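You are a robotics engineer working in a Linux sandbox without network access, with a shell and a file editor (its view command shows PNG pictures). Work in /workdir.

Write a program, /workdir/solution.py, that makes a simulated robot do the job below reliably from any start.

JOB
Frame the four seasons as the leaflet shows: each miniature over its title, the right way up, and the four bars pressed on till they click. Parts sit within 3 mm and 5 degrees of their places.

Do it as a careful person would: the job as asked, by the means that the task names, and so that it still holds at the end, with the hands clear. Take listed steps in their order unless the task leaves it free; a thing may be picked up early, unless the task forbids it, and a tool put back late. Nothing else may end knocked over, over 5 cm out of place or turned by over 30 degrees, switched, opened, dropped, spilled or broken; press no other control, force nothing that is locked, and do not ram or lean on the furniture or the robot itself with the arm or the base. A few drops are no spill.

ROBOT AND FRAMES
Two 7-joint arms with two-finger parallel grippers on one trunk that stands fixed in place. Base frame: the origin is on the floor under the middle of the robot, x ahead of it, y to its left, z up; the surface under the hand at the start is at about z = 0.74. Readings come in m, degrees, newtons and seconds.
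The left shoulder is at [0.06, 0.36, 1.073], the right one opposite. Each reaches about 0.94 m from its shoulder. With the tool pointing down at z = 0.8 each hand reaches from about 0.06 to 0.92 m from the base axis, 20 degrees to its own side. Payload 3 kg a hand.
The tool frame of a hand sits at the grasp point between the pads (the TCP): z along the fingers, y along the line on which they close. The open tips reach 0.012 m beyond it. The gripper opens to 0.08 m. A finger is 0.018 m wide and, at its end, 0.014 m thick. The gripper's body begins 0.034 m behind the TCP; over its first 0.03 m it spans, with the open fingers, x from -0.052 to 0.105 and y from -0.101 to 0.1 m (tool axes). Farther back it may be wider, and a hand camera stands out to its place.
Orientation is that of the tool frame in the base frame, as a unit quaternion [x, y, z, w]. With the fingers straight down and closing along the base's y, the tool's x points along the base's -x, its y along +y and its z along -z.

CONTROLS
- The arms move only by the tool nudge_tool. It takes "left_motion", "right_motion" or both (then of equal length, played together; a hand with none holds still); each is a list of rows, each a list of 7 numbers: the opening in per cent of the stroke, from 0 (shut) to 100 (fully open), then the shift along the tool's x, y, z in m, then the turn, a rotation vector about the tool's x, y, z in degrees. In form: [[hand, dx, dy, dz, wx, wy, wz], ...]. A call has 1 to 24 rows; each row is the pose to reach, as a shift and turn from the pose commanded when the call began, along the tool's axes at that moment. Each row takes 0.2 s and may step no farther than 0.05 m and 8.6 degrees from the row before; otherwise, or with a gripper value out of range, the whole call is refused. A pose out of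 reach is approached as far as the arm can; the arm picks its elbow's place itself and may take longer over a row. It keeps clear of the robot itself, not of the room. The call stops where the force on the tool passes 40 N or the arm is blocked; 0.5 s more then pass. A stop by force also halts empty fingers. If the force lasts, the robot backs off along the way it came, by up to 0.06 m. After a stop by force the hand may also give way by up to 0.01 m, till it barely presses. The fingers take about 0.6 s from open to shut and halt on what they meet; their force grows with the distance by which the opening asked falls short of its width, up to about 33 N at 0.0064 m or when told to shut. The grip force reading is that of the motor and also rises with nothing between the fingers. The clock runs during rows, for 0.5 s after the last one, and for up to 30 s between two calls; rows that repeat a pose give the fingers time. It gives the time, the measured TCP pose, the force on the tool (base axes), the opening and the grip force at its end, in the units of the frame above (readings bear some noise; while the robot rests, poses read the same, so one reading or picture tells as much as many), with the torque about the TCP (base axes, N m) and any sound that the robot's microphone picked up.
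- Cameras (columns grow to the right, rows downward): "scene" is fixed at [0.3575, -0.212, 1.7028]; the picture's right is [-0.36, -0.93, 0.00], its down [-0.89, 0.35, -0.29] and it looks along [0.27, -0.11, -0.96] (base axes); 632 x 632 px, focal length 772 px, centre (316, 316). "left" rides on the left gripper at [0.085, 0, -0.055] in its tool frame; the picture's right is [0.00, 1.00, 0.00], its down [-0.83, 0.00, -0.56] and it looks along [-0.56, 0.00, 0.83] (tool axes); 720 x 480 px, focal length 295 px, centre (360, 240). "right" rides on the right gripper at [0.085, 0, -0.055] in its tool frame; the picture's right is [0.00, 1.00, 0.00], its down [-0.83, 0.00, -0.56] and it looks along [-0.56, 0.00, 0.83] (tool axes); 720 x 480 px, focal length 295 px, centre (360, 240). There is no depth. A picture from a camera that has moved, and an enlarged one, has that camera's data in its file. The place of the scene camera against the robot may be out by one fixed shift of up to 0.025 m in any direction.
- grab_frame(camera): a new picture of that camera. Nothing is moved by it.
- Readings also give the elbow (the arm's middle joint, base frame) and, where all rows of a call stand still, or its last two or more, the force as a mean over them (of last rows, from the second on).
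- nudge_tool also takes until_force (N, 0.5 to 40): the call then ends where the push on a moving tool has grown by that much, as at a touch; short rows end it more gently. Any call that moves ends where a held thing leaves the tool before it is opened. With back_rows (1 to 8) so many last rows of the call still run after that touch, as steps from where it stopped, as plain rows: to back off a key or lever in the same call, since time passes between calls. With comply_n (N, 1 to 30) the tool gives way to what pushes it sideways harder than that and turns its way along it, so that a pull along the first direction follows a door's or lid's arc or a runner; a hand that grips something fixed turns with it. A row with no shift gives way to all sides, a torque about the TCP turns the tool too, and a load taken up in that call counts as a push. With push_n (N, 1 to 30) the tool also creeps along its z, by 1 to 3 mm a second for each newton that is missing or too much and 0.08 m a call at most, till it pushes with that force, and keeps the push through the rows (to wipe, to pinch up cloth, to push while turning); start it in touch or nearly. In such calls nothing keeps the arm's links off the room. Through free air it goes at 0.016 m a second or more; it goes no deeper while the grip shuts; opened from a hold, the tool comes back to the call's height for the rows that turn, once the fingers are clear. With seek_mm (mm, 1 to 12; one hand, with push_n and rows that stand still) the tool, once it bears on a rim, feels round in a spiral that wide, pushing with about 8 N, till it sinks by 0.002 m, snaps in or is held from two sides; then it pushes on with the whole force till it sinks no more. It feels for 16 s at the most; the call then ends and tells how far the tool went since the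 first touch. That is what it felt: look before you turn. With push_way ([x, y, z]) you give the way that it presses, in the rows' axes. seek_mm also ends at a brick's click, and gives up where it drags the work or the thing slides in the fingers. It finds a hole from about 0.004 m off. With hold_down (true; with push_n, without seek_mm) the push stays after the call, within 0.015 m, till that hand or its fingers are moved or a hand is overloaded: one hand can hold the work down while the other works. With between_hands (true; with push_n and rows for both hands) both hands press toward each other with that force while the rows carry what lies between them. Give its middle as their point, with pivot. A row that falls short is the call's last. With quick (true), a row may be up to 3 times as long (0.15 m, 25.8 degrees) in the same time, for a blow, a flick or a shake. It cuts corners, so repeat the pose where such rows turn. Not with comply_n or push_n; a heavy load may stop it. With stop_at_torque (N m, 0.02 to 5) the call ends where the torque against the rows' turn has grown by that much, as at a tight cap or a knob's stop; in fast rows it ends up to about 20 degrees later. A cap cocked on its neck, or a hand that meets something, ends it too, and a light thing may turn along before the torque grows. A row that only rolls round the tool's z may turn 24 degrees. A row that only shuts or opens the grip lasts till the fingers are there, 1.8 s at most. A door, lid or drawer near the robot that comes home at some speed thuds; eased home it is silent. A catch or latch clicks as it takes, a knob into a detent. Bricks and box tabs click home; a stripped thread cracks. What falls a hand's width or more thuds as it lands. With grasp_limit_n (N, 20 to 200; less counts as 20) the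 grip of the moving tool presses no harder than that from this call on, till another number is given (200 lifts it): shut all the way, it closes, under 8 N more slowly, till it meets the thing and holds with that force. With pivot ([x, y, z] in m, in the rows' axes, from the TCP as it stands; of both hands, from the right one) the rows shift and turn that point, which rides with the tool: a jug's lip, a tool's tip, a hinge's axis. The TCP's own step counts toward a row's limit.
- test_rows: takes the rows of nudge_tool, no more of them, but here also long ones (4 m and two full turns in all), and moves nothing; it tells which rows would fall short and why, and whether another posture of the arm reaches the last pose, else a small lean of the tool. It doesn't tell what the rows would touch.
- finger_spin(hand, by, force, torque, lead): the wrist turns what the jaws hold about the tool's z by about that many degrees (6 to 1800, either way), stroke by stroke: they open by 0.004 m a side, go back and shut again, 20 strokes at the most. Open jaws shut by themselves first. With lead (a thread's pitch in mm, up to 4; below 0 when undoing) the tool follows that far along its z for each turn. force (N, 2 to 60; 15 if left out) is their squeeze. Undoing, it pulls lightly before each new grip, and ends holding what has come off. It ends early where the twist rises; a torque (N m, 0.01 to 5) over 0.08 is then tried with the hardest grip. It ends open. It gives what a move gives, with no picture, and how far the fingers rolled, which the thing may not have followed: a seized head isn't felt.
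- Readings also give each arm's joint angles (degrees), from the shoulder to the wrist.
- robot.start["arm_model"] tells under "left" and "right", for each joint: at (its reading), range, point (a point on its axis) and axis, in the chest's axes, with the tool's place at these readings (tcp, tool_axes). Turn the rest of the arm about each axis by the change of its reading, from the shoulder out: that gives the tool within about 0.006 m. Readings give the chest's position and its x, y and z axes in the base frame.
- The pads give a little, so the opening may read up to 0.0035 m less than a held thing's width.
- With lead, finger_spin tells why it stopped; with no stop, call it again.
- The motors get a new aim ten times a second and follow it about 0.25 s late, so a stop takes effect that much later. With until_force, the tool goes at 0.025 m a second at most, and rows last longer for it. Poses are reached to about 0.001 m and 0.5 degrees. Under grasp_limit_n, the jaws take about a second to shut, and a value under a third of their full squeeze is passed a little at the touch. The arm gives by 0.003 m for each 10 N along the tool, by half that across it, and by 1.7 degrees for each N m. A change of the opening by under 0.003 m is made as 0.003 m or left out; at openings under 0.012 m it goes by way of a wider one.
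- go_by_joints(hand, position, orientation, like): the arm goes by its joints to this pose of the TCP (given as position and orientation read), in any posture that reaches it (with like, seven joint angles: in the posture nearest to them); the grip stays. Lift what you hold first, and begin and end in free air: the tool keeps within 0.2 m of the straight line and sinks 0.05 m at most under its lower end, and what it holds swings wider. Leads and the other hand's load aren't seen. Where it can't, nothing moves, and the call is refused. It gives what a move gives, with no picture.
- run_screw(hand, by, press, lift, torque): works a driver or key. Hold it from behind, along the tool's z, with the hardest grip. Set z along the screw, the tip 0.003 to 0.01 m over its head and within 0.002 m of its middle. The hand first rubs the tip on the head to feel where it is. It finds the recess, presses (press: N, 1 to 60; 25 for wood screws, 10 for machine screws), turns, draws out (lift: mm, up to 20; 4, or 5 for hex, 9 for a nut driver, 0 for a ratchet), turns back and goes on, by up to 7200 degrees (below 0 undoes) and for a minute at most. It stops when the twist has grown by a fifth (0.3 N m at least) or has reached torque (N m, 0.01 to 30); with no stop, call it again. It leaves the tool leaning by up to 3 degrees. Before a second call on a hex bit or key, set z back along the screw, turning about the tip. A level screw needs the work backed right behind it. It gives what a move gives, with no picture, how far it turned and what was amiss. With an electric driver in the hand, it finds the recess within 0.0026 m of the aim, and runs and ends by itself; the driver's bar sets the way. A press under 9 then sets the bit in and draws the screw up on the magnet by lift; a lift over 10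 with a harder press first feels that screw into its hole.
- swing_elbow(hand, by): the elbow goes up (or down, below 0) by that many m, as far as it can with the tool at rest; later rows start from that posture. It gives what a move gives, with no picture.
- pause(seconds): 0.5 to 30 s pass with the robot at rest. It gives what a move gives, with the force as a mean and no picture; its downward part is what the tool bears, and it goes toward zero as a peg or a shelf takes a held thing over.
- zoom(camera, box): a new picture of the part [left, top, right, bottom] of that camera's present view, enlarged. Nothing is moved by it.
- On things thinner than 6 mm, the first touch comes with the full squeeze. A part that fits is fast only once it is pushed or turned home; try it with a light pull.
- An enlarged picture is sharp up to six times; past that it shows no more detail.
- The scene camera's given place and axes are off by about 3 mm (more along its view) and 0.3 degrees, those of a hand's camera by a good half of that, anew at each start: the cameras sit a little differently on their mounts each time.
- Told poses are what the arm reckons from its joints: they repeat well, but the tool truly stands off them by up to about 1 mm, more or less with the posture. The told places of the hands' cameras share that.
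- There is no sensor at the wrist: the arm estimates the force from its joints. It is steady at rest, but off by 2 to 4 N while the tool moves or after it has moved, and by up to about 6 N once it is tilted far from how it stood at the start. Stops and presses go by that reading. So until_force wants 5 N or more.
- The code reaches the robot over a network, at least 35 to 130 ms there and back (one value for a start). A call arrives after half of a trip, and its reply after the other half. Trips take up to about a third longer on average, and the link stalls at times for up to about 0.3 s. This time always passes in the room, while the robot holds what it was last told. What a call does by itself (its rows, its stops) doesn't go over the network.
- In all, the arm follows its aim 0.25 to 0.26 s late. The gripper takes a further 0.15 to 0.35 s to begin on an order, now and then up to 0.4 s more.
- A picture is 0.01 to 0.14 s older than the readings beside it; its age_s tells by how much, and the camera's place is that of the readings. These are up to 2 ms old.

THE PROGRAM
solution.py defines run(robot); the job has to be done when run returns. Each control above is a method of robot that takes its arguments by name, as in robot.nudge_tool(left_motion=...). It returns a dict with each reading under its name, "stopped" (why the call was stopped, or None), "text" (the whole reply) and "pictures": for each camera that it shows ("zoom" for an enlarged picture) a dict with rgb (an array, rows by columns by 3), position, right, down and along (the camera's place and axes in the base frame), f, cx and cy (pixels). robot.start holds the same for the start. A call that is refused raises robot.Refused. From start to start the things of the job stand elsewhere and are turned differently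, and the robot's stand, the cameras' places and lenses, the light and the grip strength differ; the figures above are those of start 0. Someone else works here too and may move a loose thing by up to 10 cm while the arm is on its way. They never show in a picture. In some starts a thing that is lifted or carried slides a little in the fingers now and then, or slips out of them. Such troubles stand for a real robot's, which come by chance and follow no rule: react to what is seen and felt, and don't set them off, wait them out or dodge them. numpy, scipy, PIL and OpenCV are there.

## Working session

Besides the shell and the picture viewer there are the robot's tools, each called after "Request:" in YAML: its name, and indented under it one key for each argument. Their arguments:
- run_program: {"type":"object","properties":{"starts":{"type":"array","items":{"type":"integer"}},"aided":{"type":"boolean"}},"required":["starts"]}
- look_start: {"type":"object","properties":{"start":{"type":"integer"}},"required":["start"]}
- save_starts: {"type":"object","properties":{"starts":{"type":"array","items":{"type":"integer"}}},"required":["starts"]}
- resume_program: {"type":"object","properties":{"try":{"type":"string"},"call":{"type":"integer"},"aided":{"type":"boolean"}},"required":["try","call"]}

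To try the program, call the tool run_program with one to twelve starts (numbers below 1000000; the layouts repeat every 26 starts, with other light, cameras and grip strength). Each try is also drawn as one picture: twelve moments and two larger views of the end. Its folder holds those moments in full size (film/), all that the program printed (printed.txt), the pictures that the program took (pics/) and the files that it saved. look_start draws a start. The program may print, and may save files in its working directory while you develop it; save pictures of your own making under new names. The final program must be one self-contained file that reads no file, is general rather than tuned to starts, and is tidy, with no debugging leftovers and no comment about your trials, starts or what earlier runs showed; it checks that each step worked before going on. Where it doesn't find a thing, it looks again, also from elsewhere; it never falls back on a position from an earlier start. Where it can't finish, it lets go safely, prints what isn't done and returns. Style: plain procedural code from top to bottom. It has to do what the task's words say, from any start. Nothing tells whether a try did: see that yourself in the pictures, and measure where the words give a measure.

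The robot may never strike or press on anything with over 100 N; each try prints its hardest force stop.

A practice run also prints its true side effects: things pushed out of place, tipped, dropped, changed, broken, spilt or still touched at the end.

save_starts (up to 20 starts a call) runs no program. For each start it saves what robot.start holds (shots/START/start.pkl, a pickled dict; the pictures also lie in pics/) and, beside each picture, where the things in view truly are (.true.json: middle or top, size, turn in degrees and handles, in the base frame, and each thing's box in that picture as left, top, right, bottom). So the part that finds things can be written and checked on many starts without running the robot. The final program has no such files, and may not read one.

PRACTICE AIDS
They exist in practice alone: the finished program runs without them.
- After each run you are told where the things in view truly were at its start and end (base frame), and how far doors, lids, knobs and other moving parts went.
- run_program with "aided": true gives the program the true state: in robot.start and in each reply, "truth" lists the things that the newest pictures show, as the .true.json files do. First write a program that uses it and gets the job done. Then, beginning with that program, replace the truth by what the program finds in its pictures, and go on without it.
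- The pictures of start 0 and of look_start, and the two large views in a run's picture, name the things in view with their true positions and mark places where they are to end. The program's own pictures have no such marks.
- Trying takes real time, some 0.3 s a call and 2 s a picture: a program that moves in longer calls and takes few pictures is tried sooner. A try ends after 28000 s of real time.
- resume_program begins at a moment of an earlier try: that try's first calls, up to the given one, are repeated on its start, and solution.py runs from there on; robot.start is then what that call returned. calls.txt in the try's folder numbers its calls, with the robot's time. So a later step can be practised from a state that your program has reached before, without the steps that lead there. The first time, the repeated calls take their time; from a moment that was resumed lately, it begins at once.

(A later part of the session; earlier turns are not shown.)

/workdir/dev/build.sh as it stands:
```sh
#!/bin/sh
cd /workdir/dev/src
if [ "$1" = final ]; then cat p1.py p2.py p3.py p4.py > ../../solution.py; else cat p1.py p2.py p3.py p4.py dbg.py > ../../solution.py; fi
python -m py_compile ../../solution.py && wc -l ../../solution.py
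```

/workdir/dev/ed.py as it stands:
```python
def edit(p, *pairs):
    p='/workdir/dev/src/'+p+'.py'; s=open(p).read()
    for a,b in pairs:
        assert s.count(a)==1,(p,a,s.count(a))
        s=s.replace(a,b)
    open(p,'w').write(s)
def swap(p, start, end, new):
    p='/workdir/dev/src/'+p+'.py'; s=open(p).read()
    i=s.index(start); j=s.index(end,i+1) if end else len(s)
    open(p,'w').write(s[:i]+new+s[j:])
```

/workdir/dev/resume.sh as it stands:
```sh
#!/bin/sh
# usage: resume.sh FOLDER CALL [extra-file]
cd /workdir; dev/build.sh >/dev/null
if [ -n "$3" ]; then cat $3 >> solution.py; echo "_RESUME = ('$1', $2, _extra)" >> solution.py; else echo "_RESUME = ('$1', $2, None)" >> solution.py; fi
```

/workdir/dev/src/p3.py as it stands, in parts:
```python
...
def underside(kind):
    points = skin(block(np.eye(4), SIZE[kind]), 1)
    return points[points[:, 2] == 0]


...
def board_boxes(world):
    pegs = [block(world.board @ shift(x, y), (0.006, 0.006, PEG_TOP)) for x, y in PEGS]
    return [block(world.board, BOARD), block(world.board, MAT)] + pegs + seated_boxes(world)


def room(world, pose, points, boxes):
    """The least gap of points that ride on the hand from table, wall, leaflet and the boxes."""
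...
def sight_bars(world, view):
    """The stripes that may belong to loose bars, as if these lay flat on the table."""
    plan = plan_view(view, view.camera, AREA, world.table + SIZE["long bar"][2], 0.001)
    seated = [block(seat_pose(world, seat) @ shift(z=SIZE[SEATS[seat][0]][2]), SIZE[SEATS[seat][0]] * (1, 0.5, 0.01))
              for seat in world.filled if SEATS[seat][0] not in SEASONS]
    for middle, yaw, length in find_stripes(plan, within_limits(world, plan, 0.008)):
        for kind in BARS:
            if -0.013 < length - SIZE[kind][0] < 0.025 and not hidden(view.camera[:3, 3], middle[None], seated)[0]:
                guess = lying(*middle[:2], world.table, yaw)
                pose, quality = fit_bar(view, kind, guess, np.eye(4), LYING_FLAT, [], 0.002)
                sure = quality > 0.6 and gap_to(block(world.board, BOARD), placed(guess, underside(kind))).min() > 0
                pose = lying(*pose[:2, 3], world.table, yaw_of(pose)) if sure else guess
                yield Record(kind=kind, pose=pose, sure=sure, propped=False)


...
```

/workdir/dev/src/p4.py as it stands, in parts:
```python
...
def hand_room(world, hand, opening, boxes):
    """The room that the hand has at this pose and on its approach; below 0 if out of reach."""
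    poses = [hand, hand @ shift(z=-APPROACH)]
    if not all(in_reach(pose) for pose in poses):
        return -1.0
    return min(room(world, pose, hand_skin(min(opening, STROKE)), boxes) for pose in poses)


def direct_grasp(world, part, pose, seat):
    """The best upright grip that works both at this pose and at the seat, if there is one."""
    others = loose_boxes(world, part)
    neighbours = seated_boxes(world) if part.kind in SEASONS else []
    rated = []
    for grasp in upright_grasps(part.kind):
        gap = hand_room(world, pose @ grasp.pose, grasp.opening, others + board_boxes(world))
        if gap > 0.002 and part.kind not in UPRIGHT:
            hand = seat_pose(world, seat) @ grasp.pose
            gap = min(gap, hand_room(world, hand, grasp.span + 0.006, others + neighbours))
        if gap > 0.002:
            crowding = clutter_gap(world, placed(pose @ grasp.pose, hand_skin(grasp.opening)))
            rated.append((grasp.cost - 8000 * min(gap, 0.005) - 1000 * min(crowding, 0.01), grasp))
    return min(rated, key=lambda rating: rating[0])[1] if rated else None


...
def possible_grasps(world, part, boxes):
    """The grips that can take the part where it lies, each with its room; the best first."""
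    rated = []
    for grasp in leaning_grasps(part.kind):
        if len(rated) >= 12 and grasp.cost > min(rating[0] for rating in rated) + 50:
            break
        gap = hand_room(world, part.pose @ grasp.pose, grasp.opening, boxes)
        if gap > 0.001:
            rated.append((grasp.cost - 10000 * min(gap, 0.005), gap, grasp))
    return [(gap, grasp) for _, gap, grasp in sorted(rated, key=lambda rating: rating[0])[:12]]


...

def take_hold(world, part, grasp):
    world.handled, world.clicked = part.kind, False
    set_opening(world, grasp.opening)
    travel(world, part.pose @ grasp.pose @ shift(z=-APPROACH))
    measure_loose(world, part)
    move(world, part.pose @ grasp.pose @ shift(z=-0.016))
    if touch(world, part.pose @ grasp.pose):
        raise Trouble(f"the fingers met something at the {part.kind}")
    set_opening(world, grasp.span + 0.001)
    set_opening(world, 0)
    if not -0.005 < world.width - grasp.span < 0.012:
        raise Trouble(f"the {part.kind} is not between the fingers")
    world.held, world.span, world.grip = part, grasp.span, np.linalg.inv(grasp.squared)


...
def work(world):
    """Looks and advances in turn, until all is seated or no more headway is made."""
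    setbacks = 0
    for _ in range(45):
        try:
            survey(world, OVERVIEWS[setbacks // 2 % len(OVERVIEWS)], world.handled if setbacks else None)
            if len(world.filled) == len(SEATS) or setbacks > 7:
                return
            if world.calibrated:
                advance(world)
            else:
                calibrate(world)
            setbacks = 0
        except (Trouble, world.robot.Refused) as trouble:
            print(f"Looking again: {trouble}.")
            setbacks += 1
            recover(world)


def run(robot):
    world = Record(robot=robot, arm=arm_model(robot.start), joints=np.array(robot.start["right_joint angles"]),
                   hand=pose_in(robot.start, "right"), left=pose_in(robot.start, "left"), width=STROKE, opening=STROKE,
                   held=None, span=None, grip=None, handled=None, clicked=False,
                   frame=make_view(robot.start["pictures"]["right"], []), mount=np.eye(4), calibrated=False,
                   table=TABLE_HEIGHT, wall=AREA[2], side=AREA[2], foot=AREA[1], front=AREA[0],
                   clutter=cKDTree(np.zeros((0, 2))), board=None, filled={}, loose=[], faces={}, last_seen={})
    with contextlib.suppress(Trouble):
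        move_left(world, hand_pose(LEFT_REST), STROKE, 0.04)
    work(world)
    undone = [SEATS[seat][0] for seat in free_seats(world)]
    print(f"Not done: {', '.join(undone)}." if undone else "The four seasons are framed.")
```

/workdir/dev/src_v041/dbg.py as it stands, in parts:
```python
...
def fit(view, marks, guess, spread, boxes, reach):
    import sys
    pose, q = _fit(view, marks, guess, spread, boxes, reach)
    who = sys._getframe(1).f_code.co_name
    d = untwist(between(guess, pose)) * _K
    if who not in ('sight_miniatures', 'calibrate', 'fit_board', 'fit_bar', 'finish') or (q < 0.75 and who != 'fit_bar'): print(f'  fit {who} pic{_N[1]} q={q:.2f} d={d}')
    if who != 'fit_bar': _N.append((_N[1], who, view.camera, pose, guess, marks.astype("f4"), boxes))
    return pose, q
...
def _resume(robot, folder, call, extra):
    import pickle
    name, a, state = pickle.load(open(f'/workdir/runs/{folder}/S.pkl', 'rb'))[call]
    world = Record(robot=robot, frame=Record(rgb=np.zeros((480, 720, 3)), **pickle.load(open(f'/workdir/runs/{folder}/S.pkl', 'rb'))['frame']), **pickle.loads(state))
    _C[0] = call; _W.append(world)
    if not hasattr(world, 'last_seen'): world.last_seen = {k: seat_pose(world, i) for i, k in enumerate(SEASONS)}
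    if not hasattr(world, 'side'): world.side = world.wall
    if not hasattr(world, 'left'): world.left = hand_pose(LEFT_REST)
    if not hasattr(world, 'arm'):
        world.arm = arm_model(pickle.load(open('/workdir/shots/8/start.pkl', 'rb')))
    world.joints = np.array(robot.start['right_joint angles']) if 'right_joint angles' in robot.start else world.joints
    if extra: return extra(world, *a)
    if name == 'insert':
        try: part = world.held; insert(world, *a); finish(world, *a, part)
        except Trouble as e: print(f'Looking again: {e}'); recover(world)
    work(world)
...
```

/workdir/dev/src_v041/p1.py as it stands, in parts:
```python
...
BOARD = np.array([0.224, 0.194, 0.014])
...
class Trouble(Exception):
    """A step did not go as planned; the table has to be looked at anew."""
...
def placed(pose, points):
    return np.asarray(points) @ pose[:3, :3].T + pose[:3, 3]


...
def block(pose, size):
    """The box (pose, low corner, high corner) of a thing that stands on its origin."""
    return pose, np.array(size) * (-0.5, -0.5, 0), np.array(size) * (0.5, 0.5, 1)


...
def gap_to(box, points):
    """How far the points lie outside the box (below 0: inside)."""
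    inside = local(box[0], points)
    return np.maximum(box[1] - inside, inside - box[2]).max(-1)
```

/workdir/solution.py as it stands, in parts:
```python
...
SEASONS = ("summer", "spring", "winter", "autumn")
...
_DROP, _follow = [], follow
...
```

```bash
cd /workdir; python - <<'E'
exec(open('dev/ed.py').read())
edit('p3',("sure = quality > 0.6 and gap_to(block(world.board, BOARD), placed(guess, underside(kind))).min() > 0",
           "sure = quality > 0.72 and gap_to(block(world.board, BOARD), placed(guess, underside(kind))).min() > 0"))
edit('p4',
("gap = hand_room(world, pose @ grasp.pose, grasp.opening, others + board_boxes(world))","gap = hand_room(world, pose @ grasp.pose, grasp.opening, others + board_boxes(world)) - world.caution"),
("        if gap > 0.001:\n            rated","        if gap > 0.001 + world.caution:\n            rated"),
('''def take_hold(world, part, grasp):
''','''def take_hold(world, part, grasp):
    """Closes the fingers on the part. If they meet something on the way down, the next grip keeps more room."""
'''),
('''        raise Trouble(f"the fingers met something at the {part.kind}")
''','''        world.caution = min(world.caution + 0.002, 0.004)
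        raise Trouble(f"the fingers met something at the {part.kind}")
'''),
("world.held, world.span, world.grip = part, grasp.span, np.linalg.inv(grasp.squared)","world.held, world.span, world.grip, world.caution = part, grasp.span, np.linalg.inv(grasp.squared), 0.0"),
("for _ in range(45):","for _ in range(60):"),
("setbacks > 7","setbacks > 11"),
("handled=None, clicked=False,","handled=None, caution=0.0, clicked=False,"))
edit('dbg',("    if not hasattr(world, 'side')","    if not hasattr(world, 'caution'): world.caution = 0.0\n    if not hasattr(world, 'side')"),
("'finish') or (q < 0.75 and who != 'fit_bar')","'finish', 'fit_lean') or (q < 0.75 and who not in ('fit_bar', 'fit_lean'))"))
E
dev/resume.sh 041_start63 215
```

```text
(no output)
```

Request:
resume_program:
  try: "041_start63"
  call: 215

```text
start 63: the program ran to its end; ended at 848 s after 180 calls; force stops 0; side effects: none; picture: runs/043_start63/film.png
truly, at the start (base frame, m): frame backboard middle [0.671, -0.185, 0.752], turned -87.0 degrees; autumn miniature middle [0.453, -0.198, 0.748], turned -109.0 degrees; winter miniature middle [0.65, -0.391, 0.748], turned -39.0 degrees; spring miniature middle [0.754, -0.431, 0.748], turned -96.0 degrees; summer miniature middle [0.829, -0.411, 0.748], turned 88.0 degrees; long frame bar middle [0.812, -0.191, 0.752], turned -89.0 degrees; short frame bar middle [0.633, -0.028, 0.752], turned -86.0 degrees; long frame bar middle [0.853, -0.21, 0.752], turned -90.0 degrees; short frame bar middle [0.728, 0.037, 0.752], turned -107.0 degrees; rinsing grid middle [0.615, 0.112, 0.767], turned 90.0 degrees; rinsing grid middle [0.703, 0.112, 0.767], turned 90.0 degrees; yellow rinsing cup middle [0.615, 0.195, 0.762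], turned 90.0 degrees; blue rinsing cup middle [0.703, 0.195, 0.762], turned 90.0 degrees; rinsing grid middle [0.791, 0.112, 0.767], turned 90.0 degrees; red rinsing cup middle [0.791, 0.195, 0.762], turned 90.0 degrees
truly, at the end (base frame, m): frame backboard middle [0.671, -0.185, 0.752], turned -87.0 degrees; autumn miniature middle [0.636, -0.144, 0.762], turned -87.0 degrees; winter miniature middle [0.641, -0.23, 0.762], turned -87.0 degrees; spring miniature middle [0.708, -0.139, 0.762], turned -87.0 degrees; summer miniature middle [0.712, -0.225, 0.762], turned -86.0 degrees; long frame bar middle [0.583, -0.19, 0.766], turned -87.0 degrees; short frame bar middle [0.665, -0.082, 0.766], turned -87.0 degrees; long frame bar middle [0.759, -0.18, 0.766], turned -87.0 degrees; short frame bar middle [0.677, -0.288, 0.766], turned -86.0 degrees; yellow rinsing cup middle [0.615, 0.195, 0.762], turned 90.0 degrees; brush washer base middle [0.675, 0.35, 0.758], turned -90.0 degrees; red ringed brush middle [0.67, 0.483, 0.761], turned -90.0 degrees; yellow ringed brush middle [0.67, 0.514, 0.761], turned -90.0 degrees
Looking again: the short bar is no longer where it was.
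END filled [0, 1, 2, 3, 5, 4, 6, 7] elbow [0.053, 65.1, 1.0] cpu 54
```

```bash
cd /workdir; cut -c1-190 runs/043_start63/log.txt | grep -v "tuck\|left w\|^  grip\|ERR\|LOW" | head -50; cp -r dev/src dev/src_v043
```

```text
@215 survey
  bar sight_bars pic1 q=0.67 d=[-0.1   0.04  0.02 -0.01 -0.    0.04]
  bar triangulate pic2 q=0.48 d=[ 0.02  0.02 -0.1  -0.02  0.02  0.01]
inspect [2.8s] long bar found True sure False propped True (0.806,-0.251,0.7489,79) tilt 50.7 pic2
survey [6.8s] board (0.671,-0.185,0.7404,-87) wall -0.534 side -0.420 foot 0.881 front 0.344 clutter 1779 sho(0.634,-0.028,0.7404,4) sho(0.728,0.037,0.7404,-17) lon(0.806,-0.251,0.7489,79)
next_move [2.2s] seat 4 long bar None place None
dragging_hand [0.0s] long bar (0.806,-0.251,0.7489,79) slide [ 10.35 -38.64] stance [ 0.79 -0.25  0.78 78.8   0.    0.  ]
  t=450.9 row 8 (right hand): the force on the tool changed by as much as  [] F=[-0.6, 0.2, 0.6] w=0.0
@228 survey
  bar sight_fallen_bars pic3 q=0.85 d=[-0.29  2.55  0.09 -0.02 -0.01 -0.52]
  bar sight_fallen_bars pic3 q=0.71 d=[ 0.53 -0.96  0.02 -0.    0.01 -1.24]
  bar triangulate pic4 q=0.39 d=[-0.42 -0.46  0.15  0.08  0.12 -0.07]
inspect [2.1s] fallen long bar found True sure False propped False (0.791,-0.257,0.7404,80) tilt 0.0 pic4
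survey [8.3s] board (0.671,-0.185,0.7404,-87) wall -0.534 side -0.418 foot 0.881 front 0.344 clutter 1794 sho(0.728,0.037,0.7404,-17) sho(0.634,-0.028,0.7404,4) fal(0.791,-0.257,0.7404,80)
next_move [2.5s] seat 4 fallen long bar None place None
dragging_hand [0.0s] fallen long bar (0.791,-0.257,0.7404,80) slide [ 18.12 -67.61] stance [ 0.79 -0.26  0.77 79.64  0.    0.  ]
  t=494.8 row 8 (right hand): the force on the tool changed by as much as  [] F=[1.2, -1.0, 1.1] w=0.0
@242 survey
  bar sight_bars pic5 q=0.66 d=[ 7.9  -0.07 -0.02  0.01  0.    0.09]
  bar sight_fallen_bars pic5 q=0.99 d=[-0.76  0.28 -0.02  0.03  0.    0.14]
  bar triangulate pic6 q=0.97 d=[ 0.04 -0.05  0.43 -0.03  0.04  0.  ]
inspect [1.9s] fallen long bar found True sure False propped False (0.813,-0.309,0.7404,80) tilt 0.0 pic6
survey [7.0s] board (0.671,-0.185,0.7404,-87) wall -0.534 side -0.418 foot 0.881 front 0.346 clutter 1794 sho(0.633,-0.028,0.7404,4) sho(0.728,0.037,0.7404,-17) fal(0.813,-0.309,0.7404,80)
next_move [0.0s] seat 4 fallen long bar [0. 0. 0.] place None
  bar measure_loose pic7 q=0.96 d=[-0.26 -0.21  0.55  0.01  0.16 -0.19]
pick [0.2s] fallen long bar w=0.0234 stance [ 0.81 -0.34  0.78 80.39  0.47 -0.11] grip [-0.85 -0.16  0.77  0.   -0.42  0.29]
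  bar measure_loose pic10 q=0.00 d=[-0.3  -2.2   2.47  0.   -0.17  0.  ]
  bar measure_loose pic11 q=0.83 d=[-0.15  0.75  2.11 -0.01  0.21 -0.41]
  t=625.0 row 8 (right hand): the force on the tool changed by as much as  [] F=[1.6, 0.5, 0.7] w=0.0173
@295 survey
survey [3.3s] board (0.671,-0.185,0.7404,-87) wall -0.534 side -0.418 foot 0.881 front 0.346 clutter 1807 lon(0.475,-0.164,0.7404,-90) sho(0.728,0.037,0.7404,-17) sho(0.633,-0.028,0.7404,4)
next_move [0.0s] seat 4 long bar [180.   0.   0.] place None
  bar measure_loose pic15 q=0.93 d=[-0.63  0.79  0.39  0.    0.08  0.02]
pick [0.3s] long bar w=0.0173 stance [ 0.48 -0.19  0.78 89.45 -0.34  0.37] grip [ 0.69  0.06  0.44  0.37  0.38 -0.04]
@307 insert
  t=670.6 row 11 (right hand): the force on the tool changed by as much as [] F=[-1.0, -0.4, 0.2] w=0.0173
  bar finish pic22 q=0.95 d=[ 0.2   0.2   2.04  0.02  0.56 -0.12]
SEATED [ 0.2   0.2   2.04  0.02  0.56 -0.12]
  t=684.8 row 23 (right hand): the force on the tool changed by as much as ['heard: snap'] F=[-1.1, -1.2, 3.4] w=0.0
@324 survey
survey [3.4s] board (0.671,-0.185,0.7404,-87) wall -0.534 side -0.420 foot 0.881 front 0.346 clutter 1778 sho(0.728,0.037,0.7404,-17) sho(0.633,-0.028,0.7404,4)
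next_move [0.0s] seat 6 short bar [0. 0. 0.] place None
  bar measure_loose pic24 q=0.00 d=[ 0.01 -0.63 -0.    0.   -0.    1.63]
pick TROUBLE the short bar is no longer where it was
Looking again: the short bar is no longer where it was.
@335 survey
  bar triangulate pic26 q=0.83 d=[-0.81 -0.02  0.16 -0.03 -0.01 -0.03]
inspect [2.0s] short bar found True sure True propped False (0.565,0.017,0.7404,2) tilt 0.0 pic26
  bar triangulate pic27 q=0.99 d=[-0.47 -0.02  0.22 -0.03  0.01 -0.  ]
inspect [1.7s] short bar found True sure True propped False (0.729,0.037,0.7404,-17) tilt 0.0 pic27
```

```bash
cd /workdir; cat > dev/stress.py <<'E'

_f2, _RNG = follow, []
def follow(world, stances, step, *a):
    if a and world.held:
        if not _RNG: _RNG.extend([np.random.default_rng(int(abs(world.mount[0, 3]) * 1e8)), 0])
        if _RNG[1] < 4 and _RNG[0].random() < (0.10 if world.held.kind in SEASONS else 0.45):
            _RNG[1] += 1; _DROP.append(_RNG[0].uniform(0.2, 1.0))
    return _f2(world, stances, step, *a)
E
dev/build.sh; cat dev/stress.py >> solution.py
```

```text
1878 ../../solution.py
```

Request:
run_program:
  starts: [64,65,66,67,68,69,70,71,72,73]

```text
start 64: the program ran to its end; ended at 1286 s after 638 calls; force stops 0; side effects: none; picture: runs/044_start64/film.png
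truly, at the start (base frame, m): frame backboard middle [0.59, -0.176, 0.752], turned -5.0 degrees; autumn miniature middle [0.464, -0.393, 0.748], turned 149.0 degrees; winter miniature middle [0.583, -0.377, 0.748], turned -64.0 degrees; spring miniature middle [0.681, -0.382, 0.748], turned -65.0 degrees; summer miniature middle [0.771, -0.388, 0.748], turned 82.0 degrees; long frame bar middle [0.763, -0.164, 0.752], turned -89.0 degrees; short frame bar middle [0.562, -0.019, 0.752], turned -77.0 degrees; long frame bar middle [0.803, -0.21, 0.752], turned -90.0 degrees; short frame bar middle [0.65, 0.048, 0.752], turned 81.0 degrees; rinsing grid middle [0.565, 0.112, 0.767], turned 90.0 degrees; yellow rinsing cup middle [0.565, 0.195, 0.762], turned 90.0 degrees; rinsing grid middle [0.653, 0.112, 0.767], turned 90.0 degrees; blue rinsing cup middle [0.653, 0.195, 0.762], turned 90.0 degrees; rinsing grid middle [0.741, 0.112, 0.767], turned 90.0 degrees; red rinsing cup middle [0.741, 0.195, 0.762], turned 90.0 degrees; brush washer base middle [0.625, 0.35, 0.758], turned -90.0 degrees
truly, at the end (base frame, m): frame backboard middle [0.59, -0.176, 0.752], turned -5.0 degrees; autumn miniature middle [0.544, -0.204, 0.762], turned -5.0 degrees; winter miniature middle [0.63, -0.212, 0.762], turned -5.0 degrees; spring miniature middle [0.551, -0.134, 0.762], turned -5.0 degrees; summer miniature middle [0.636, -0.14, 0.762], turned -5.0 degrees; long frame bar middle [0.582, -0.264, 0.766], turned -5.0 degrees; short frame bar middle [0.693, -0.185, 0.766], turned 175.0 degrees; long frame bar middle [0.598, -0.088, 0.766], turned 175.0 degrees; short frame bar middle [0.487, -0.167, 0.766], turned 175.0 degrees; yellow rinsing cup middle [0.565,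 0.195, 0.762], turned 90.0 degrees; brush washer base middle [0.625, 0.35, 0.758], turned -90.0 degrees; red ringed brush middle [0.62, 0.483, 0.761], turned -90.0 degrees; yellow ringed brush middle [0.62, 0.514, 0.761], turned -90.0 degrees; blue rinsing cup middle [0.653, 0.195, 0.762], turned 90.0 degrees; rinsing grid middle [0.565, 0.112, 0.767], turned 90.0 degrees
Looking again: a move was stopped: stopped in row 12 (right hand): the held thing left the tool; the commanded pose is now the measured one.
Looking again: the short bar would not go into its seat.
Looking again: no short bar is in sight.
Looking again: no short bar is in sight.
Looking again: dropped the fallen short bar.
Looking again: dropped the fallen short bar.
Looking again: dropped the fallen short bar.
The four seasons are framed.
END filled [0, 1, 2, 3, 5, 4, 6, 7] elbow [0.032, 66.3, 19.0] cpu 196

start 65: the program ran to its end; ended at 716 s after 196 calls; force stops 0; side effects: none; picture: runs/044_start65/film.png
truly, at the start (base frame, m): frame backboard middle [0.653, -0.186, 0.752], turned -95.0 degrees; autumn miniature middle [0.579, -0.359, 0.748], turned -78.0 degrees; winter miniature middle [0.657, -0.42, 0.748], turned 79.0 degrees; spring miniature middle [0.792, -0.468, 0.748], turned -24.0 degrees; summer miniature middle [0.824, -0.291, 0.748], turned 86.0 degrees; long frame bar middle [0.837, -0.11, 0.752], turned -88.0 degrees; short frame bar middle [0.718, -0.031, 0.752], turned -93.0 degrees; long frame bar middle [0.876, -0.209, 0.752], turned -90.0 degrees; short frame bar middle [0.676, 0.023, 0.752], turned -93.0 degrees; rinsing grid middle [0.665, 0.112, 0.767], turned 90.0 degrees; yellow rinsing cup middle [0.665, 0.195, 0.762], turned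 90.0 degrees
truly, at the end (base frame, m): frame backboard middle [0.653, -0.186, 0.752], turned -95.0 degrees; autumn miniature middle [0.579, -0.359, 0.748], turned -78.0 degrees; winter miniature middle [0.657, -0.422, 0.748], turned 81.0 degrees; spring miniature middle [0.662, -0.36, 0.748], turned 3.0 degrees; summer miniature middle [0.689, -0.232, 0.762], turned -95.0 degrees; long frame bar middle [0.837, -0.11, 0.752], turned -88.0 degrees; short frame bar middle [0.718, -0.031, 0.752], turned -93.0 degrees; long frame bar middle [0.876, -0.209, 0.752], turned -90.0 degrees; short frame bar middle [0.676, 0.023, 0.752], turned -93.0 degrees; yellow rinsing cup middle [0.665, 0.195, 0.762], turned 90.0 degrees
Looking again: no spring is in sight.
Looking again: no spring is in sight.
Looking again: no spring is in sight.
Looking again: no spring is in sight.
Looking again: no spring is in sight.
Looking again: no spring is in sight.
Looking again: no spring is in sight.
Not done: spring, winter, autumn, long bar, long bar, short bar, short bar.
END filled [0] elbow [0.065, 58.0, 3.0] cpu 612

start 66: the program ran to its end; ended at 2084 s after 788 calls; force stops 0; side effects: none; picture: runs/044_start66/film.png
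truly, at the start (base frame, m): frame backboard middle [0.621, -0.228, 0.752], turned -173.0 degrees; autumn miniature middle [0.67, -0.466, 0.748], turned 64.0 degrees; winter miniature middle [0.795, -0.474, 0.748], turned 10.0 degrees; spring miniature middle [0.799, -0.372, 0.748], turned -105.0 degrees; summer miniature middle [0.905, -0.451, 0.748], turned 65.0 degrees; long frame bar middle [0.817, -0.198, 0.752], turned -86.0 degrees; short frame bar middle [0.639, -0.055, 0.752], turned -118.0 degrees; long frame bar middle [0.88, -0.239, 0.752], turned -84.0 degrees; short frame bar middle [0.703, 0.027, 0.752], turned -94.0 degrees; rinsing grid middle [0.665, 0.112, 0.767], turned 90.0 degrees; yellow rinsing cup middle [0.665, 0.195, 0.762], turned 90.0 degrees
truly, at the end (base frame, m): frame backboard middle [0.621, -0.228, 0.752], turned -173.0 degrees; autumn miniature middle [0.66, -0.19, 0.762], turned -173.0 degrees; winter miniature middle [0.574, -0.201, 0.762], turned -173.0 degrees; spring miniature middle [0.669, -0.261, 0.762], turned -173.0 degrees; summer miniature middle [0.583, -0.272, 0.762], turned -173.0 degrees; long frame bar middle [0.632, -0.316, 0.766], turned 7.0 degrees; short frame bar middle [0.519, -0.241, 0.766], turned -173.0 degrees; long frame bar middle [0.61, -0.141, 0.766], turned -173.0 degrees; short frame bar middle [0.723, -0.216, 0.766], turned -173.0 degrees; yellow rinsing cup middle [0.665, 0.195, 0.762], turned 90.0 degrees
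Looking again: the long bar is no longer where it was.
Looking again: the fallen long bar is no longer where it was.
Looking again: no spring is in sight.
Looking again: dropped the fallen long bar.
Looking again: no spring is in sight.
Looking again: no spring is in sight.
Looking again: no spring is in sight.
The four seasons are framed.
END filled [0, 2, 3, 1, 5, 4, 7, 6] elbow [0.041, 65.3, 24.0] cpu 713

start 67: the program ran to its end; ended at 1089 s after 534 calls; force stops 0; side effects: none; picture: runs/044_start67/film.png
truly, at the start (base frame, m): frame backboard middle [0.569, -0.196, 0.752], turned -83.0 degrees; autumn miniature middle [0.448, -0.394, 0.748], turned 156.0 degrees; winter miniature middle [0.645, -0.374, 0.748], turned -69.0 degrees; spring miniature middle [0.627, -0.481, 0.748], turned 160.0 degrees; summer miniature middle [0.767, -0.472, 0.748], turned -164.0 degrees; long frame bar middle [0.738, -0.203, 0.752], turned -102.0 degrees; short frame bar middle [0.605, -0.042, 0.752], turned -90.0 degrees; long frame bar middle [0.804, -0.272, 0.752], turned -90.0 degrees; short frame bar middle [0.666, 0.028, 0.752], turned -76.0 degrees; rinsing grid middle [0.565, 0.112, 0.767], turned 90.0 degrees; yellow rinsing cup middle [0.565, 0.195, 0.762], turned 90.0 degrees; rinsing grid middle [0.653, 0.112, 0.767], turned 90.0 degrees; blue rinsing cup middle [0.653, 0.195, 0.762], turned 90.0 degrees; rinsing grid middle [0.741, 0.112, 0.767], turned 90.0 degrees; red rinsing cup middle [0.741, 0.195, 0.762], turned 90.0 degrees; brush washer base middle [0.625, 0.35, 0.758], turned -90.0 degrees
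truly, at the end (base frame, m): frame backboard middle [0.569, -0.196, 0.752], turned -83.0 degrees; autumn miniature middle [0.532, -0.157, 0.762], turned -83.0 degrees; winter miniature middle [0.542, -0.243, 0.762], turned -83.0 degrees; spring miniature middle [0.603, -0.148, 0.762], turned -83.0 degrees; summer miniature middle [0.613, -0.233, 0.762], turned -83.0 degrees; long frame bar middle [0.482, -0.206, 0.766], turned -83.0 degrees; short frame bar middle [0.557, -0.093, 0.766], turned -83.0 degrees; long frame bar middle [0.657, -0.185, 0.766], turned -83.0 degrees; short frame bar middle [0.582, -0.298, 0.766], turned -83.0 degrees; yellow rinsing cup middle [0.565, 0.195, 0.762], turned 90.0 degrees; brush washer base middle [0.625, 0.35, 0.758], turned -90.0 degrees; red ringed brush middle [0.62, 0.483, 0.761], turned -90.0 degrees; yellow ringed brush middle [0.62, 0.514, 0.761], turned -90.0 degrees; blue rinsing cup middle [0.653, 0.195, 0.762], turned 90.0 degrees; rinsing grid middle [0.565, 0.112, 0.767], turned 90.0 degrees
Looking again: the summer is no longer where it was.
Looking again: dropped the winter.
Looking again: dropped the long bar.
Looking again: dropped the long bar.
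Looking again: dropped the fallen long bar.
The four seasons are framed.
END filled [0, 1, 2, 3, 5, 4, 6, 7] elbow [0.045, 61.2, 18.0] cpu 153

start 68: the program ran to its end; ended at 802 s after 383 calls; force stops 0; side effects: none; picture: runs/044_start68/film.png
truly, at the start (base frame, m): frame backboard middle [0.635, -0.296, 0.752], turned 13.0 degrees; autumn miniature middle [0.441, -0.397, 0.748], turned -142.0 degrees; winter miniature middle [0.569, -0.502, 0.748], turned -57.0 degrees; spring miniature middle [0.726, -0.502, 0.748], turned -108.0 degrees; summer miniature middle [0.809, -0.457, 0.748], turned 94.0 degrees; long frame bar middle [0.811, -0.221, 0.752], turned -92.0 degrees; short frame bar middle [0.673, -0.106, 0.752], turned -99.0 degrees; long frame bar middle [0.853, -0.26, 0.752], turned -90.0 degrees; short frame bar middle [0.606, -0.024, 0.752], turned -100.0 degrees; rinsing grid middle [0.615, 0.062, 0.767], turned 90.0 degrees; yellow rinsing cup middle [0.615, 0.145, 0.762], turned 90.0 degrees; rinsing grid middle [0.703, 0.062, 0.767], turned 90.0 degrees; blue rinsing cup middle [0.703, 0.145, 0.762], turned 90.0 degrees; rinsing grid middle [0.791, 0.062, 0.767], turned 90.0 degrees; red rinsing cup middle [0.791, 0.145, 0.762], turned 90.0 degrees
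truly, at the end (base frame, m): frame backboard middle [0.634, -0.296, 0.752], turned 13.0 degrees; autumn miniature middle [0.599, -0.338, 0.762], turned 13.0 degrees; winter miniature middle [0.683, -0.318, 0.762], turned 13.0 degrees; spring miniature middle [0.583, -0.267, 0.762], turned 12.0 degrees; summer miniature middle [0.668, -0.248, 0.762], turned 12.0 degrees; long frame bar middle [0.615, -0.21, 0.766], turned -167.0 degrees; short frame bar middle [0.673, -0.106, 0.752], turned -99.0 degrees; long frame bar middle [0.862, -0.26, 0.752], turned -90.0 degrees; short frame bar middle [0.606, -0.024, 0.752], turned -100.0 degrees; red ringed brush middle [0.67, 0.433, 0.761], turned -90.0 degrees; yellow ringed brush middle [0.67, 0.464, 0.761], turned -90.0 degrees; brush washer base middle [0.675, 0.3, 0.758], turned -90.0 degrees; yellow rinsing cup middle [0.615, 0.145, 0.762], turned 90.0 degrees
Looking again: no long bar is in sight.
Looking again: no long bar is in sight.
Looking again: no long bar is in sight.
Looking again: no long bar is in sight.
Looking again: no long bar is in sight.
Looking again: no long bar is in sight.
Looking again: no long bar is in sight.
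Not done: long bar, short bar, short bar.
END filled [0, 1, 2, 3, 4] elbow [0.08, 66.5, 14.0] cpu 161

start 69: the program ran to its end; ended at 954 s after 514 calls; force stops 1, the hardest at 42 N; side effects: none; picture: runs/044_start69/film.png
truly, at the start (base frame, m): frame backboard middle [0.555, -0.202, 0.752], turned -6.0 degrees; autumn miniature middle [0.539, -0.427, 0.748], turned -127.0 degrees; winter miniature middle [0.636, -0.392, 0.748], turned 89.0 degrees; spring miniature middle [0.745, -0.48, 0.748], turned -99.0 degrees; summer miniature middle [0.734, -0.386, 0.748], turned -35.0 degrees; long frame bar middle [0.759, -0.181, 0.752], turned -99.0 degrees; short frame bar middle [0.595, -0.038, 0.752], turned -85.0 degrees; long frame bar middle [0.828, -0.188, 0.752], turned -88.0 degrees; short frame bar middle [0.617, 0.024, 0.752], turned -76.0 degrees; rinsing grid middle [0.615, 0.112, 0.767], turned 90.0 degrees; rinsing grid middle [0.703, 0.112, 0.767], turned 90.0 degrees; yellow rinsing cup middle [0.615, 0.195, 0.762], turned 90.0 degrees; blue rinsing cup middle [0.703, 0.195, 0.762], turned 90.0 degrees; rinsing grid middle [0.791, 0.112, 0.767], turned 90.0 degrees; red rinsing cup middle [0.791, 0.195, 0.762], turned 90.0 degrees
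truly, at the end (base frame, m): frame backboard middle [0.555, -0.202, 0.752], turned -6.0 degrees; autumn miniature middle [0.509, -0.23, 0.762], turned -6.0 degrees; winter miniature middle [0.594, -0.239, 0.762], turned -6.0 degrees; spring miniature middle [0.517, -0.159, 0.762], turned -6.0 degrees; summer miniature middle [0.602, -0.168, 0.762], turned -6.0 degrees; long frame bar middle [0.501, -0.239, 0.785], turned 118.0 degrees; short frame bar middle [0.595, -0.038, 0.752], turned -85.0 degrees; long frame bar middle [0.549, -0.297, 0.785], turned -20.0 degrees; short frame bar middle [0.617, 0.024, 0.752], turned -76.0 degrees; yellow rinsing cup middle [0.615, 0.195, 0.762], turned 90.0 degrees; brush washer base middle [0.675, 0.35, 0.758], turned -90.0 degrees; frame leaflet middle [0.979, -0.254, 0.873], turned -91.0 degrees; red ringed brush middle [0.67, 0.482, 0.761], turned -90.0 degrees; rinsing grid middle [0.615, 0.112, 0.767], turned 90.0 degrees; yellow ringed brush middle [0.67, 0.513, 0.761], turned -90.0 degrees
Looking again: no long bar is in sight.
Looking again: the hand fell short of its place.
Looking again: the backboard is not in sight.
Looking again: the backboard is not in sight.
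Looking again: the backboard is not in sight.
Looking again: the backboard is not in sight.
Looking again: the backboard is not in sight.
Not done: autumn, long bar, long bar, short bar, short bar.
END filled [0, 1, 2] elbow [-0.01, 68.1, 20.0] cpu 190

start 70: the program ran to its end; ended at 1044 s after 495 calls; force stops 0; side effects: none; picture: runs/044_start70/film.png
truly, at the start (base frame, m): frame backboard middle [0.641, -0.215, 0.752], turned -87.0 degrees; autumn miniature middle [0.464, -0.327, 0.748], turned -76.0 degrees; winter miniature middle [0.647, -0.376, 0.748], turned -173.0 degrees; spring miniature middle [0.751, -0.41, 0.748], turned 65.0 degrees; summer miniature middle [0.835, -0.378, 0.748], turned 98.0 degrees; long frame bar middle [0.801, -0.148, 0.752], turned -84.0 degrees; short frame bar middle [0.605, -0.024, 0.752], turned -76.0 degrees; long frame bar middle [0.853, -0.21, 0.752], turned -90.0 degrees; short frame bar middle [0.629, 0.057, 0.752], turned -87.0 degrees; rinsing grid middle [0.615, 0.112, 0.767], turned 90.0 degrees; rinsing grid middle [0.703, 0.112, 0.767], turned 90.0 degrees; yellow rinsing cup middle [0.615, 0.195, 0.762], turned 90.0 degrees; blue rinsing cup middle [0.703, 0.195, 0.762], turned 90.0 degrees; rinsing grid middle [0.791, 0.112, 0.767], turned 90.0 degrees; red rinsing cup middle [0.791, 0.195, 0.762], turned 90.0 degrees; black thumb nut middle [0.82, 0.265, 0.748], turned 90.0 degrees
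truly, at the end (base frame, m): frame backboard middle [0.641, -0.215, 0.752], turned -87.0 degrees; autumn miniature middle [0.607, -0.174, 0.762], turned -87.0 degrees; winter miniature middle [0.611, -0.26, 0.762], turned -87.0 degrees; spring miniature middle [0.679, -0.17, 0.762], turned -87.0 degrees; summer miniature middle [0.683, -0.256, 0.762], turned -87.0 degrees; long frame bar middle [0.554, -0.219, 0.766], turned -87.0 degrees; short frame bar middle [0.636, -0.112, 0.766], turned -87.0 degrees; long frame bar middle [0.729, -0.211, 0.766], turned 93.0 degrees; short frame bar middle [0.646, -0.318, 0.766], turned -87.0 degrees; yellow rinsing cup middle [0.615, 0.195, 0.762], turned 90.0 degrees; brush washer base middle [0.675, 0.35, 0.758], turned -90.0 degrees
Looking again: dropped the spring.
Looking again: the spring is no longer where it was.
Looking again: dropped the long bar.
Looking again: dropped the long bar.
Looking again: dropped the upturned long bar.
The four seasons are framed.
END filled [0, 1, 2, 3, 5, 4, 6, 7] elbow [0.058, 68.2, 12.0] cpu 143

start 71: the program ran to its end; ended at 611 s after 335 calls; force stops 0; side effects: none; picture: runs/044_start71/film.png
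truly, at the start (base frame, m): frame backboard middle [0.569, -0.226, 0.752], turned -12.0 degrees; autumn miniature middle [0.475, -0.389, 0.748], turned -171.0 degrees; winter miniature middle [0.607, -0.407, 0.748], turned 73.0 degrees; spring miniature middle [0.707, -0.395, 0.748], turned -168.0 degrees; summer miniature middle [0.785, -0.38, 0.748], turned 95.0 degrees; long frame bar middle [0.758, -0.164, 0.752], turned -94.0 degrees; short frame bar middle [0.56, -0.045, 0.752], turned 99.0 degrees; long frame bar middle [0.808, -0.215, 0.752], turned -90.0 degrees; short frame bar middle [0.679, 0.037, 0.752], turned -98.0 degrees; rinsing grid middle [0.565, 0.112, 0.767], turned 90.0 degrees; rinsing grid middle [0.653, 0.112, 0.767], turned 90.0 degrees; yellow rinsing cup middle [0.565, 0.195, 0.762], turned 90.0 degrees; blue rinsing cup middle [0.653, 0.195, 0.762], turned 90.0 degrees; rinsing grid middle [0.741, 0.112, 0.767], turned 90.0 degrees; red rinsing cup middle [0.741, 0.195, 0.762], turned 90.0 degrees
truly, at the end (base frame, m): frame backboard middle [0.569, -0.226, 0.752], turned -12.0 degrees; autumn miniature middle [0.52, -0.249, 0.762], turned -12.0 degrees; winter miniature middle [0.605, -0.268, 0.762], turned -12.0 degrees; spring miniature middle [0.535, -0.179, 0.762], turned -12.0 degrees; summer miniature middle [0.619, -0.197, 0.762], turned -12.0 degrees; long frame bar middle [0.551, -0.312, 0.766], turned 168.0 degrees; short frame bar middle [0.56, -0.045, 0.752], turned 99.0 degrees; long frame bar middle [0.824, -0.218, 0.749], turned -89.0 degrees; short frame bar middle [0.679, 0.037, 0.752], turned -98.0 degrees; yellow rinsing cup middle [0.565, 0.195, 0.762], turned 90.0 degrees; brush washer base middle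 [0.625, 0.35, 0.758], turned -90.0 degrees; red ringed brush middle [0.62, 0.483, 0.761], turned -90.0 degrees; yellow ringed brush middle [0.62, 0.514, 0.761], turned -90.0 degrees; blue rinsing cup middle [0.653, 0.195, 0.762], turned 90.0 degrees; rinsing grid middle [0.565, 0.112, 0.767], turned 90.0 degrees
Looking again: no long bar is in sight.
Looking again: no long bar is in sight.
Looking again: no long bar is in sight.
Looking again: no long bar is in sight.
Looking again: no long bar is in sight.
Looking again: no long bar is in sight.
Looking again: no long bar is in sight.
Not done: long bar, short bar, short bar.
END filled [0, 1, 2, 3, 5] elbow [0.04, 64.8, 13.0] cpu 119

start 72: the program ran to its end; ended at 1306 s after 632 calls; force stops 0; side effects: none; picture: runs/044_start72/film.png
truly, at the start (base frame, m): frame backboard middle [0.603, -0.19, 0.752], turned -87.0 degrees; autumn miniature middle [0.553, -0.408, 0.748], turned 155.0 degrees; winter miniature middle [0.65, -0.408, 0.748], turned -115.0 degrees; spring miniature middle [0.741, -0.424, 0.748], turned -104.0 degrees; summer miniature middle [0.817, -0.427, 0.748], turned 97.0 degrees; long frame bar middle [0.762, -0.213, 0.752], turned -85.0 degrees; short frame bar middle [0.638, -0.047, 0.752], turned -88.0 degrees; long frame bar middle [0.829, -0.203, 0.752], turned -94.0 degrees; short frame bar middle [0.652, 0.014, 0.752], turned -92.0 degrees; rinsing grid middle [0.615, 0.112, 0.767], turned 90.0 degrees; yellow rinsing cup middle [0.615, 0.195, 0.762], turned 90.0 degrees; rinsing grid middle [0.703, 0.112, 0.767], turned 90.0 degrees; blue rinsing cup middle [0.703, 0.195, 0.762], turned 90.0 degrees; rinsing grid middle [0.791, 0.112, 0.767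], turned 90.0 degrees; red rinsing cup middle [0.791, 0.195, 0.762], turned 90.0 degrees; black thumb nut middle [0.82, 0.265, 0.748], turned 90.0 degrees
truly, at the end (base frame, m): frame backboard middle [0.603, -0.19, 0.752], turned -87.0 degrees; autumn miniature middle [0.568, -0.149, 0.762], turned -87.0 degrees; winter miniature middle [0.573, -0.234, 0.762], turned -87.0 degrees; spring miniature middle [0.639, -0.145, 0.762], turned -87.0 degrees; summer miniature middle [0.644, -0.23, 0.762], turned -87.0 degrees; long frame bar middle [0.681, -0.2, 0.772], turned -87.0 degrees; short frame bar middle [0.638, -0.047, 0.752], turned -88.0 degrees; long frame bar middle [0.515, -0.195, 0.766], turned 93.0 degrees; short frame bar middle [0.652, 0.014, 0.752], turned -92.0 degrees; frame leaflet middle [0.982, -0.254, 0.873], turned -90.0 degrees; rinsing grid middle [0.703, 0.112, 0.767], turned 90.0 degrees; rinsing grid middle [0.615, 0.112, 0.767], turned 90.0 degrees; rinsing grid middle [0.791, 0.112, 0.767], turned 90.0 degrees; yellow rinsing cup middle [0.615, 0.195, 0.762], turned 90.0 degrees; blue rinsing cup middle [0.703, 0.195, 0.762], turned 90.0 degrees; brush washer base middle [0.675, 0.35, 0.758], turned -90.0 degrees
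Looking again: no long bar is in sight.
Looking again: no long bar is in sight.
Looking again: the fallen long bar is no longer where it was.
Looking again: the backboard is not in sight.
Looking again: the backboard is not in sight.
Looking again: the backboard is not in sight.
Looking again: the backboard is not in sight.
Not done: long bar, short bar, short bar.
END filled [0, 1, 2, 3, 5] elbow [0.045, 67.3, 30.0] cpu 228

start 73: the program ran to its end; ended at 910 s after 450 calls; force stops 0; side effects: none; picture: runs/044_start73/film.png
truly, at the start (base frame, m): frame backboard middle [0.62, -0.198, 0.752], turned -97.0 degrees; autumn miniature middle [0.584, -0.412, 0.748], turned -179.0 degrees; winter miniature middle [0.692, -0.4, 0.748], turned 103.0 degrees; spring miniature middle [0.789, -0.477, 0.748], turned -79.0 degrees; summer miniature middle [0.825, -0.361, 0.748], turned -169.0 degrees; long frame bar middle [0.786, -0.086, 0.752], turned -97.0 degrees; short frame bar middle [0.655, -0.042, 0.752], turned -90.0 degrees; long frame bar middle [0.847, -0.188, 0.752], turned -89.0 degrees; short frame bar middle [0.645, 0.036, 0.752], turned -93.0 degrees; rinsing grid middle [0.615, 0.112, 0.767], turned 90.0 degrees; yellow rinsing cup middle [0.615, 0.195, 0.762], turned 90.0 degrees; rinsing grid middle [0.703, 0.112, 0.767], turned 90.0 degrees
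truly, at the end (base frame, m): frame backboard middle [0.62, -0.198, 0.752], turned -97.0 degrees; autumn miniature middle [0.593, -0.151, 0.762], turned -97.0 degrees; winter miniature middle [0.583, -0.236, 0.762], turned -97.0 degrees; spring miniature middle [0.664, -0.16, 0.762], turned -97.0 degrees; summer miniature middle [0.654, -0.245, 0.762], turned -97.0 degrees; long frame bar middle [0.533, -0.188, 0.766], turned -97.0 degrees; short frame bar middle [0.608, -0.3, 0.766], turned -97.0 degrees; long frame bar middle [0.707, -0.208, 0.766], turned 83.0 degrees; short frame bar middle [0.632, -0.095, 0.766], turned -96.0 degrees; yellow rinsing cup middle [0.615, 0.195, 0.762], turned 90.0 degrees; brush washer base middle [0.675, 0.35, 0.758], turned -90.0 degrees; red ringed brush middle [0.67, 0.483, 0.761], turned -90.0 degrees; yellow ringed brush middle [0.67, 0.514, 0.761], turned -90.0 degrees
Looking again: dropped the long bar.
Looking again: dropped the fallen long bar.
Looking again: dropped the fallen long bar.
Looking again: dropped the long bar.
The four seasons are framed.
END filled [0, 1, 2, 3, 5, 4, 7, 6] elbow [0.059, 58.5, 11.0] cpu 130
```

```bash
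cd /workdir; for s in 65 68 71; do echo "== $s"; awk '/DROP/{n++} {L[NR]=$0; if(/DROP/)last=NR} END{for(i=last-3;i<=last+22&&i<=NR;i++)print L[i]}' runs/044_start$s/log.txt | grep -v "tuck\|left w" | cut -c1-170 | awk '!/^seek_face/ || c++<3'; done
```

```text
== 65
  grip summer pic10 edge q=0.75 w=0.0672 d=[ 0.19 -0.1  -0.49 -0.    0.08  0.03]
pick [0.6s] summer w=0.0672 stance [  0.82  -0.29   0.77 175.78  -0.07   0.07] grip [ 0.19 -0.1  -0.49 -0.    0.08  0.03]
@40 insert
DROP summer (0.690,-0.234,0.7855,-92) 0.0
Looking again: dropped the summer.
@47 survey
seek_face [1.5s] [ 0.69 -0.23  0.75] q=0.92 (0.707,-0.240,0.7535,-74) tilt 6
  fit sight_miniatures pic11 q=0.67 d=[-1.83 -1.37 -0.02 -0.04 -0.01 -0.73]
  face inspect pic12 q=0.98 d=[-0.77 -1.58  6.1   0.54 -0.6  -0.13]
inspect [0.2s] summer found True sure False propped True (0.704,-0.239,0.7593,-74) tilt 7.3 pic12
survey [8.3s] board (0.654,-0.187,0.7401,-95) wall -0.534 side -0.534 foot 0.937 front 0.346 clutter 1733 lon(0.838,-0.111,0.7401,92) lon(0.876,-0.211,0.7401,90) sho(0.67
next_move [0.8s] seat 0 summer [ 0.  0. -5.] place (0.801,-0.344,0.7401,-74)
  face measure_loose pic13 q=0.99 d=[ 0.84  0.65  0.73 -0.   -0.23  0.11]
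  grip summer pic14 edge q=0.80 w=0.0475 d=[ 0.67 -0.85 -0.42 -4.59  0.31  0.25]
pick [0.6s] summer w=0.0475 stance [  0.7   -0.24   0.79 -74.5   -4.73   0.41] grip [ 0.67 -0.85 -0.42 -4.59  0.31  0.25]
  grip summer pic15 edge q=0.80 w=0.0475 d=[-0.01 -0.01  0.04 -0.65 -0.18 -0.19]
  t=147.7 row 9 (right hand): the force on the tool changed by as much as  [] F=[1.3, 1.7, 1.3] w=0.0475
@69 survey
  fit sight_miniatures pic16 q=0.71 d=[-1.75 -1.43 -0.03 -0.04 -0.02 -0.69]
survey [6.6s] board (0.654,-0.187,0.7401,-95) wall -0.534 side -0.534 foot 0.937 front 0.348 clutter 1720 lon(0.838,-0.111,0.7401,-88) lon(0.876,-0.211,0.7401,-90) sho(0.
next_move [0.0s] seat 0 summer [180.   0.   0.] place None
  face measure_loose pic17 q=0.99 d=[-1.84  0.13  0.21 -0.03  0.04  0.02]
  grip summer pic18 edge q=0.79 w=0.047 d=[-0.68 -0.12  0.43  0.15 -0.   -0.  ]
pick [0.5s] summer w=0.047 stance [  0.8   -0.34   0.77 105.77  -0.12   0.24] grip [-0.68 -0.12  0.43  0.15 -0.   -0.  ]
@81 insert
  grip summer pic20 edge q=0.80 w=0.047 d=[-0.06  0.02  0.05  0.03  0.07 -0.  ]
== 68
  bar measure_loose pic75 q=0.97 d=[-4.29  0.88 -1.22 -0.16  0.15  0.08]
  grip long bar pic76 edge q=0.91 w=0.0173 d=[ 0.01  0.27 -1.1   0.06 -0.27  0.06]
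pick [0.3s] long bar w=0.0173 stance [  0.85  -0.25   0.78  90.24  -0.23 -21.03] grip [ 0.01  0.27 -1.1   0.06 -0.27  0.06]
DROP long bar (0.837,-0.250,0.7846,-90) 0.0
Looking again: dropped the long bar.
@296 survey
survey [5.3s] board (0.634,-0.294,0.7401,13) wall -0.582 side -0.404 foot 0.851 front 0.348 clutter 6073 sho(0.606,-0.022,0.7401,-10) sho(0.672,-0.104,0.7401,-9)
next_move TROUBLE no long bar is in sight
Looking again: no long bar is in sight.
@306 survey
survey [5.1s] board (0.634,-0.294,0.7401,13) wall -0.582 side -0.404 foot 0.852 front 0.462 clutter 5039 sho(0.673,-0.104,0.7401,-9) sho(0.606,-0.022,0.7401,-10)
next_move TROUBLE no long bar is in sight
Looking again: no long bar is in sight.
@313 survey
survey [4.8s] board (0.634,-0.294,0.7401,13) wall -0.582 side -0.404 foot 0.852 front 0.466 clutter 4978 sho(0.606,-0.022,0.7401,-10) sho(0.673,-0.104,0.7401,-9)
next_move TROUBLE no long bar is in sight
Looking again: no long bar is in sight.
@320 survey
survey [4.4s] board (0.634,-0.294,0.7401,13) wall -0.552 side -0.382 foot 0.851 front 0.400 clutter 7893 sho(0.606,-0.022,0.7401,-10) sho(0.673,-0.104,0.7401,-9)
next_move TROUBLE no long bar is in sight
Looking again: no long bar is in sight.
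@327 survey
survey [4.7s] board (0.634,-0.294,0.7401,13) wall -0.550 side -0.384 foot 0.853 front 0.401 clutter 7829 sho(0.673,-0.104,0.7401,-9) sho(0.606,-0.022,0.7401,-10)
next_move TROUBLE no long bar is in sight
Looking again: no long bar is in sight.
== 71
  bar measure_loose pic57 q=0.98 d=[ 2.24 -0.94 -1.19  0.16 -0.16  0.17]
  grip long bar pic58 edge q=0.82 w=0.0173 d=[ 0.65 -0.25 -1.12  0.08 -0.29 -0.03]
pick [0.8s] long bar w=0.0173 stance [  0.81  -0.21   0.78  90.63  -0.   -21.08] grip [ 0.65 -0.25 -1.12  0.08 -0.29 -0.03]
DROP long bar (0.756,-0.222,0.7840,91) 0.0
Looking again: dropped the long bar.
@226 survey
  bar sight_fallen_bars pic59 q=0.55 d=[-0.01 -1.19 -0.    0.   -0.   -1.76]
  bar triangulate pic60 q=0.28 d=[-0.06 -0.12  0.02  0.01  0.01  0.31]
inspect [2.1s] fallen long bar found False sure False propped False (0.658,0.197,0.7400,88) tilt 0.0 pic60
survey [8.1s] board (0.569,-0.226,0.7400,-12) wall -0.534 side -0.356 foot 0.811 front 0.342 clutter 5517 sho(0.560,-0.045,0.7400,9) sho(0.679,0.037,0.7400,-8)
next_move TROUBLE no long bar is in sight
Looking again: no long bar is in sight.
@252 survey
survey [4.2s] board (0.569,-0.226,0.7400,-12) wall -0.532 side -0.354 foot 0.811 front 0.462 clutter 5240 sho(0.679,0.037,0.7400,-8) sho(0.560,-0.045,0.7400,9)
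next_move TROUBLE no long bar is in sight
Looking again: no long bar is in sight.
@259 survey
survey [4.2s] board (0.569,-0.226,0.7400,-12) wall -0.534 side -0.356 foot 0.810 front 0.464 clutter 5178 sho(0.560,-0.045,0.7400,9) sho(0.679,0.037,0.7400,-8)
next_move TROUBLE no long bar is in sight
Looking again: no long bar is in sight.
@266 survey
survey [3.6s] board (0.569,-0.226,0.7400,-12) wall -0.532 side -0.354 foot 0.811 front 0.393 clutter 7192 sho(0.560,-0.045,0.7400,9) sho(0.679,0.037,0.7400,-8)
next_move TROUBLE no long bar is in sight
Looking again: no long bar is in sight.
```

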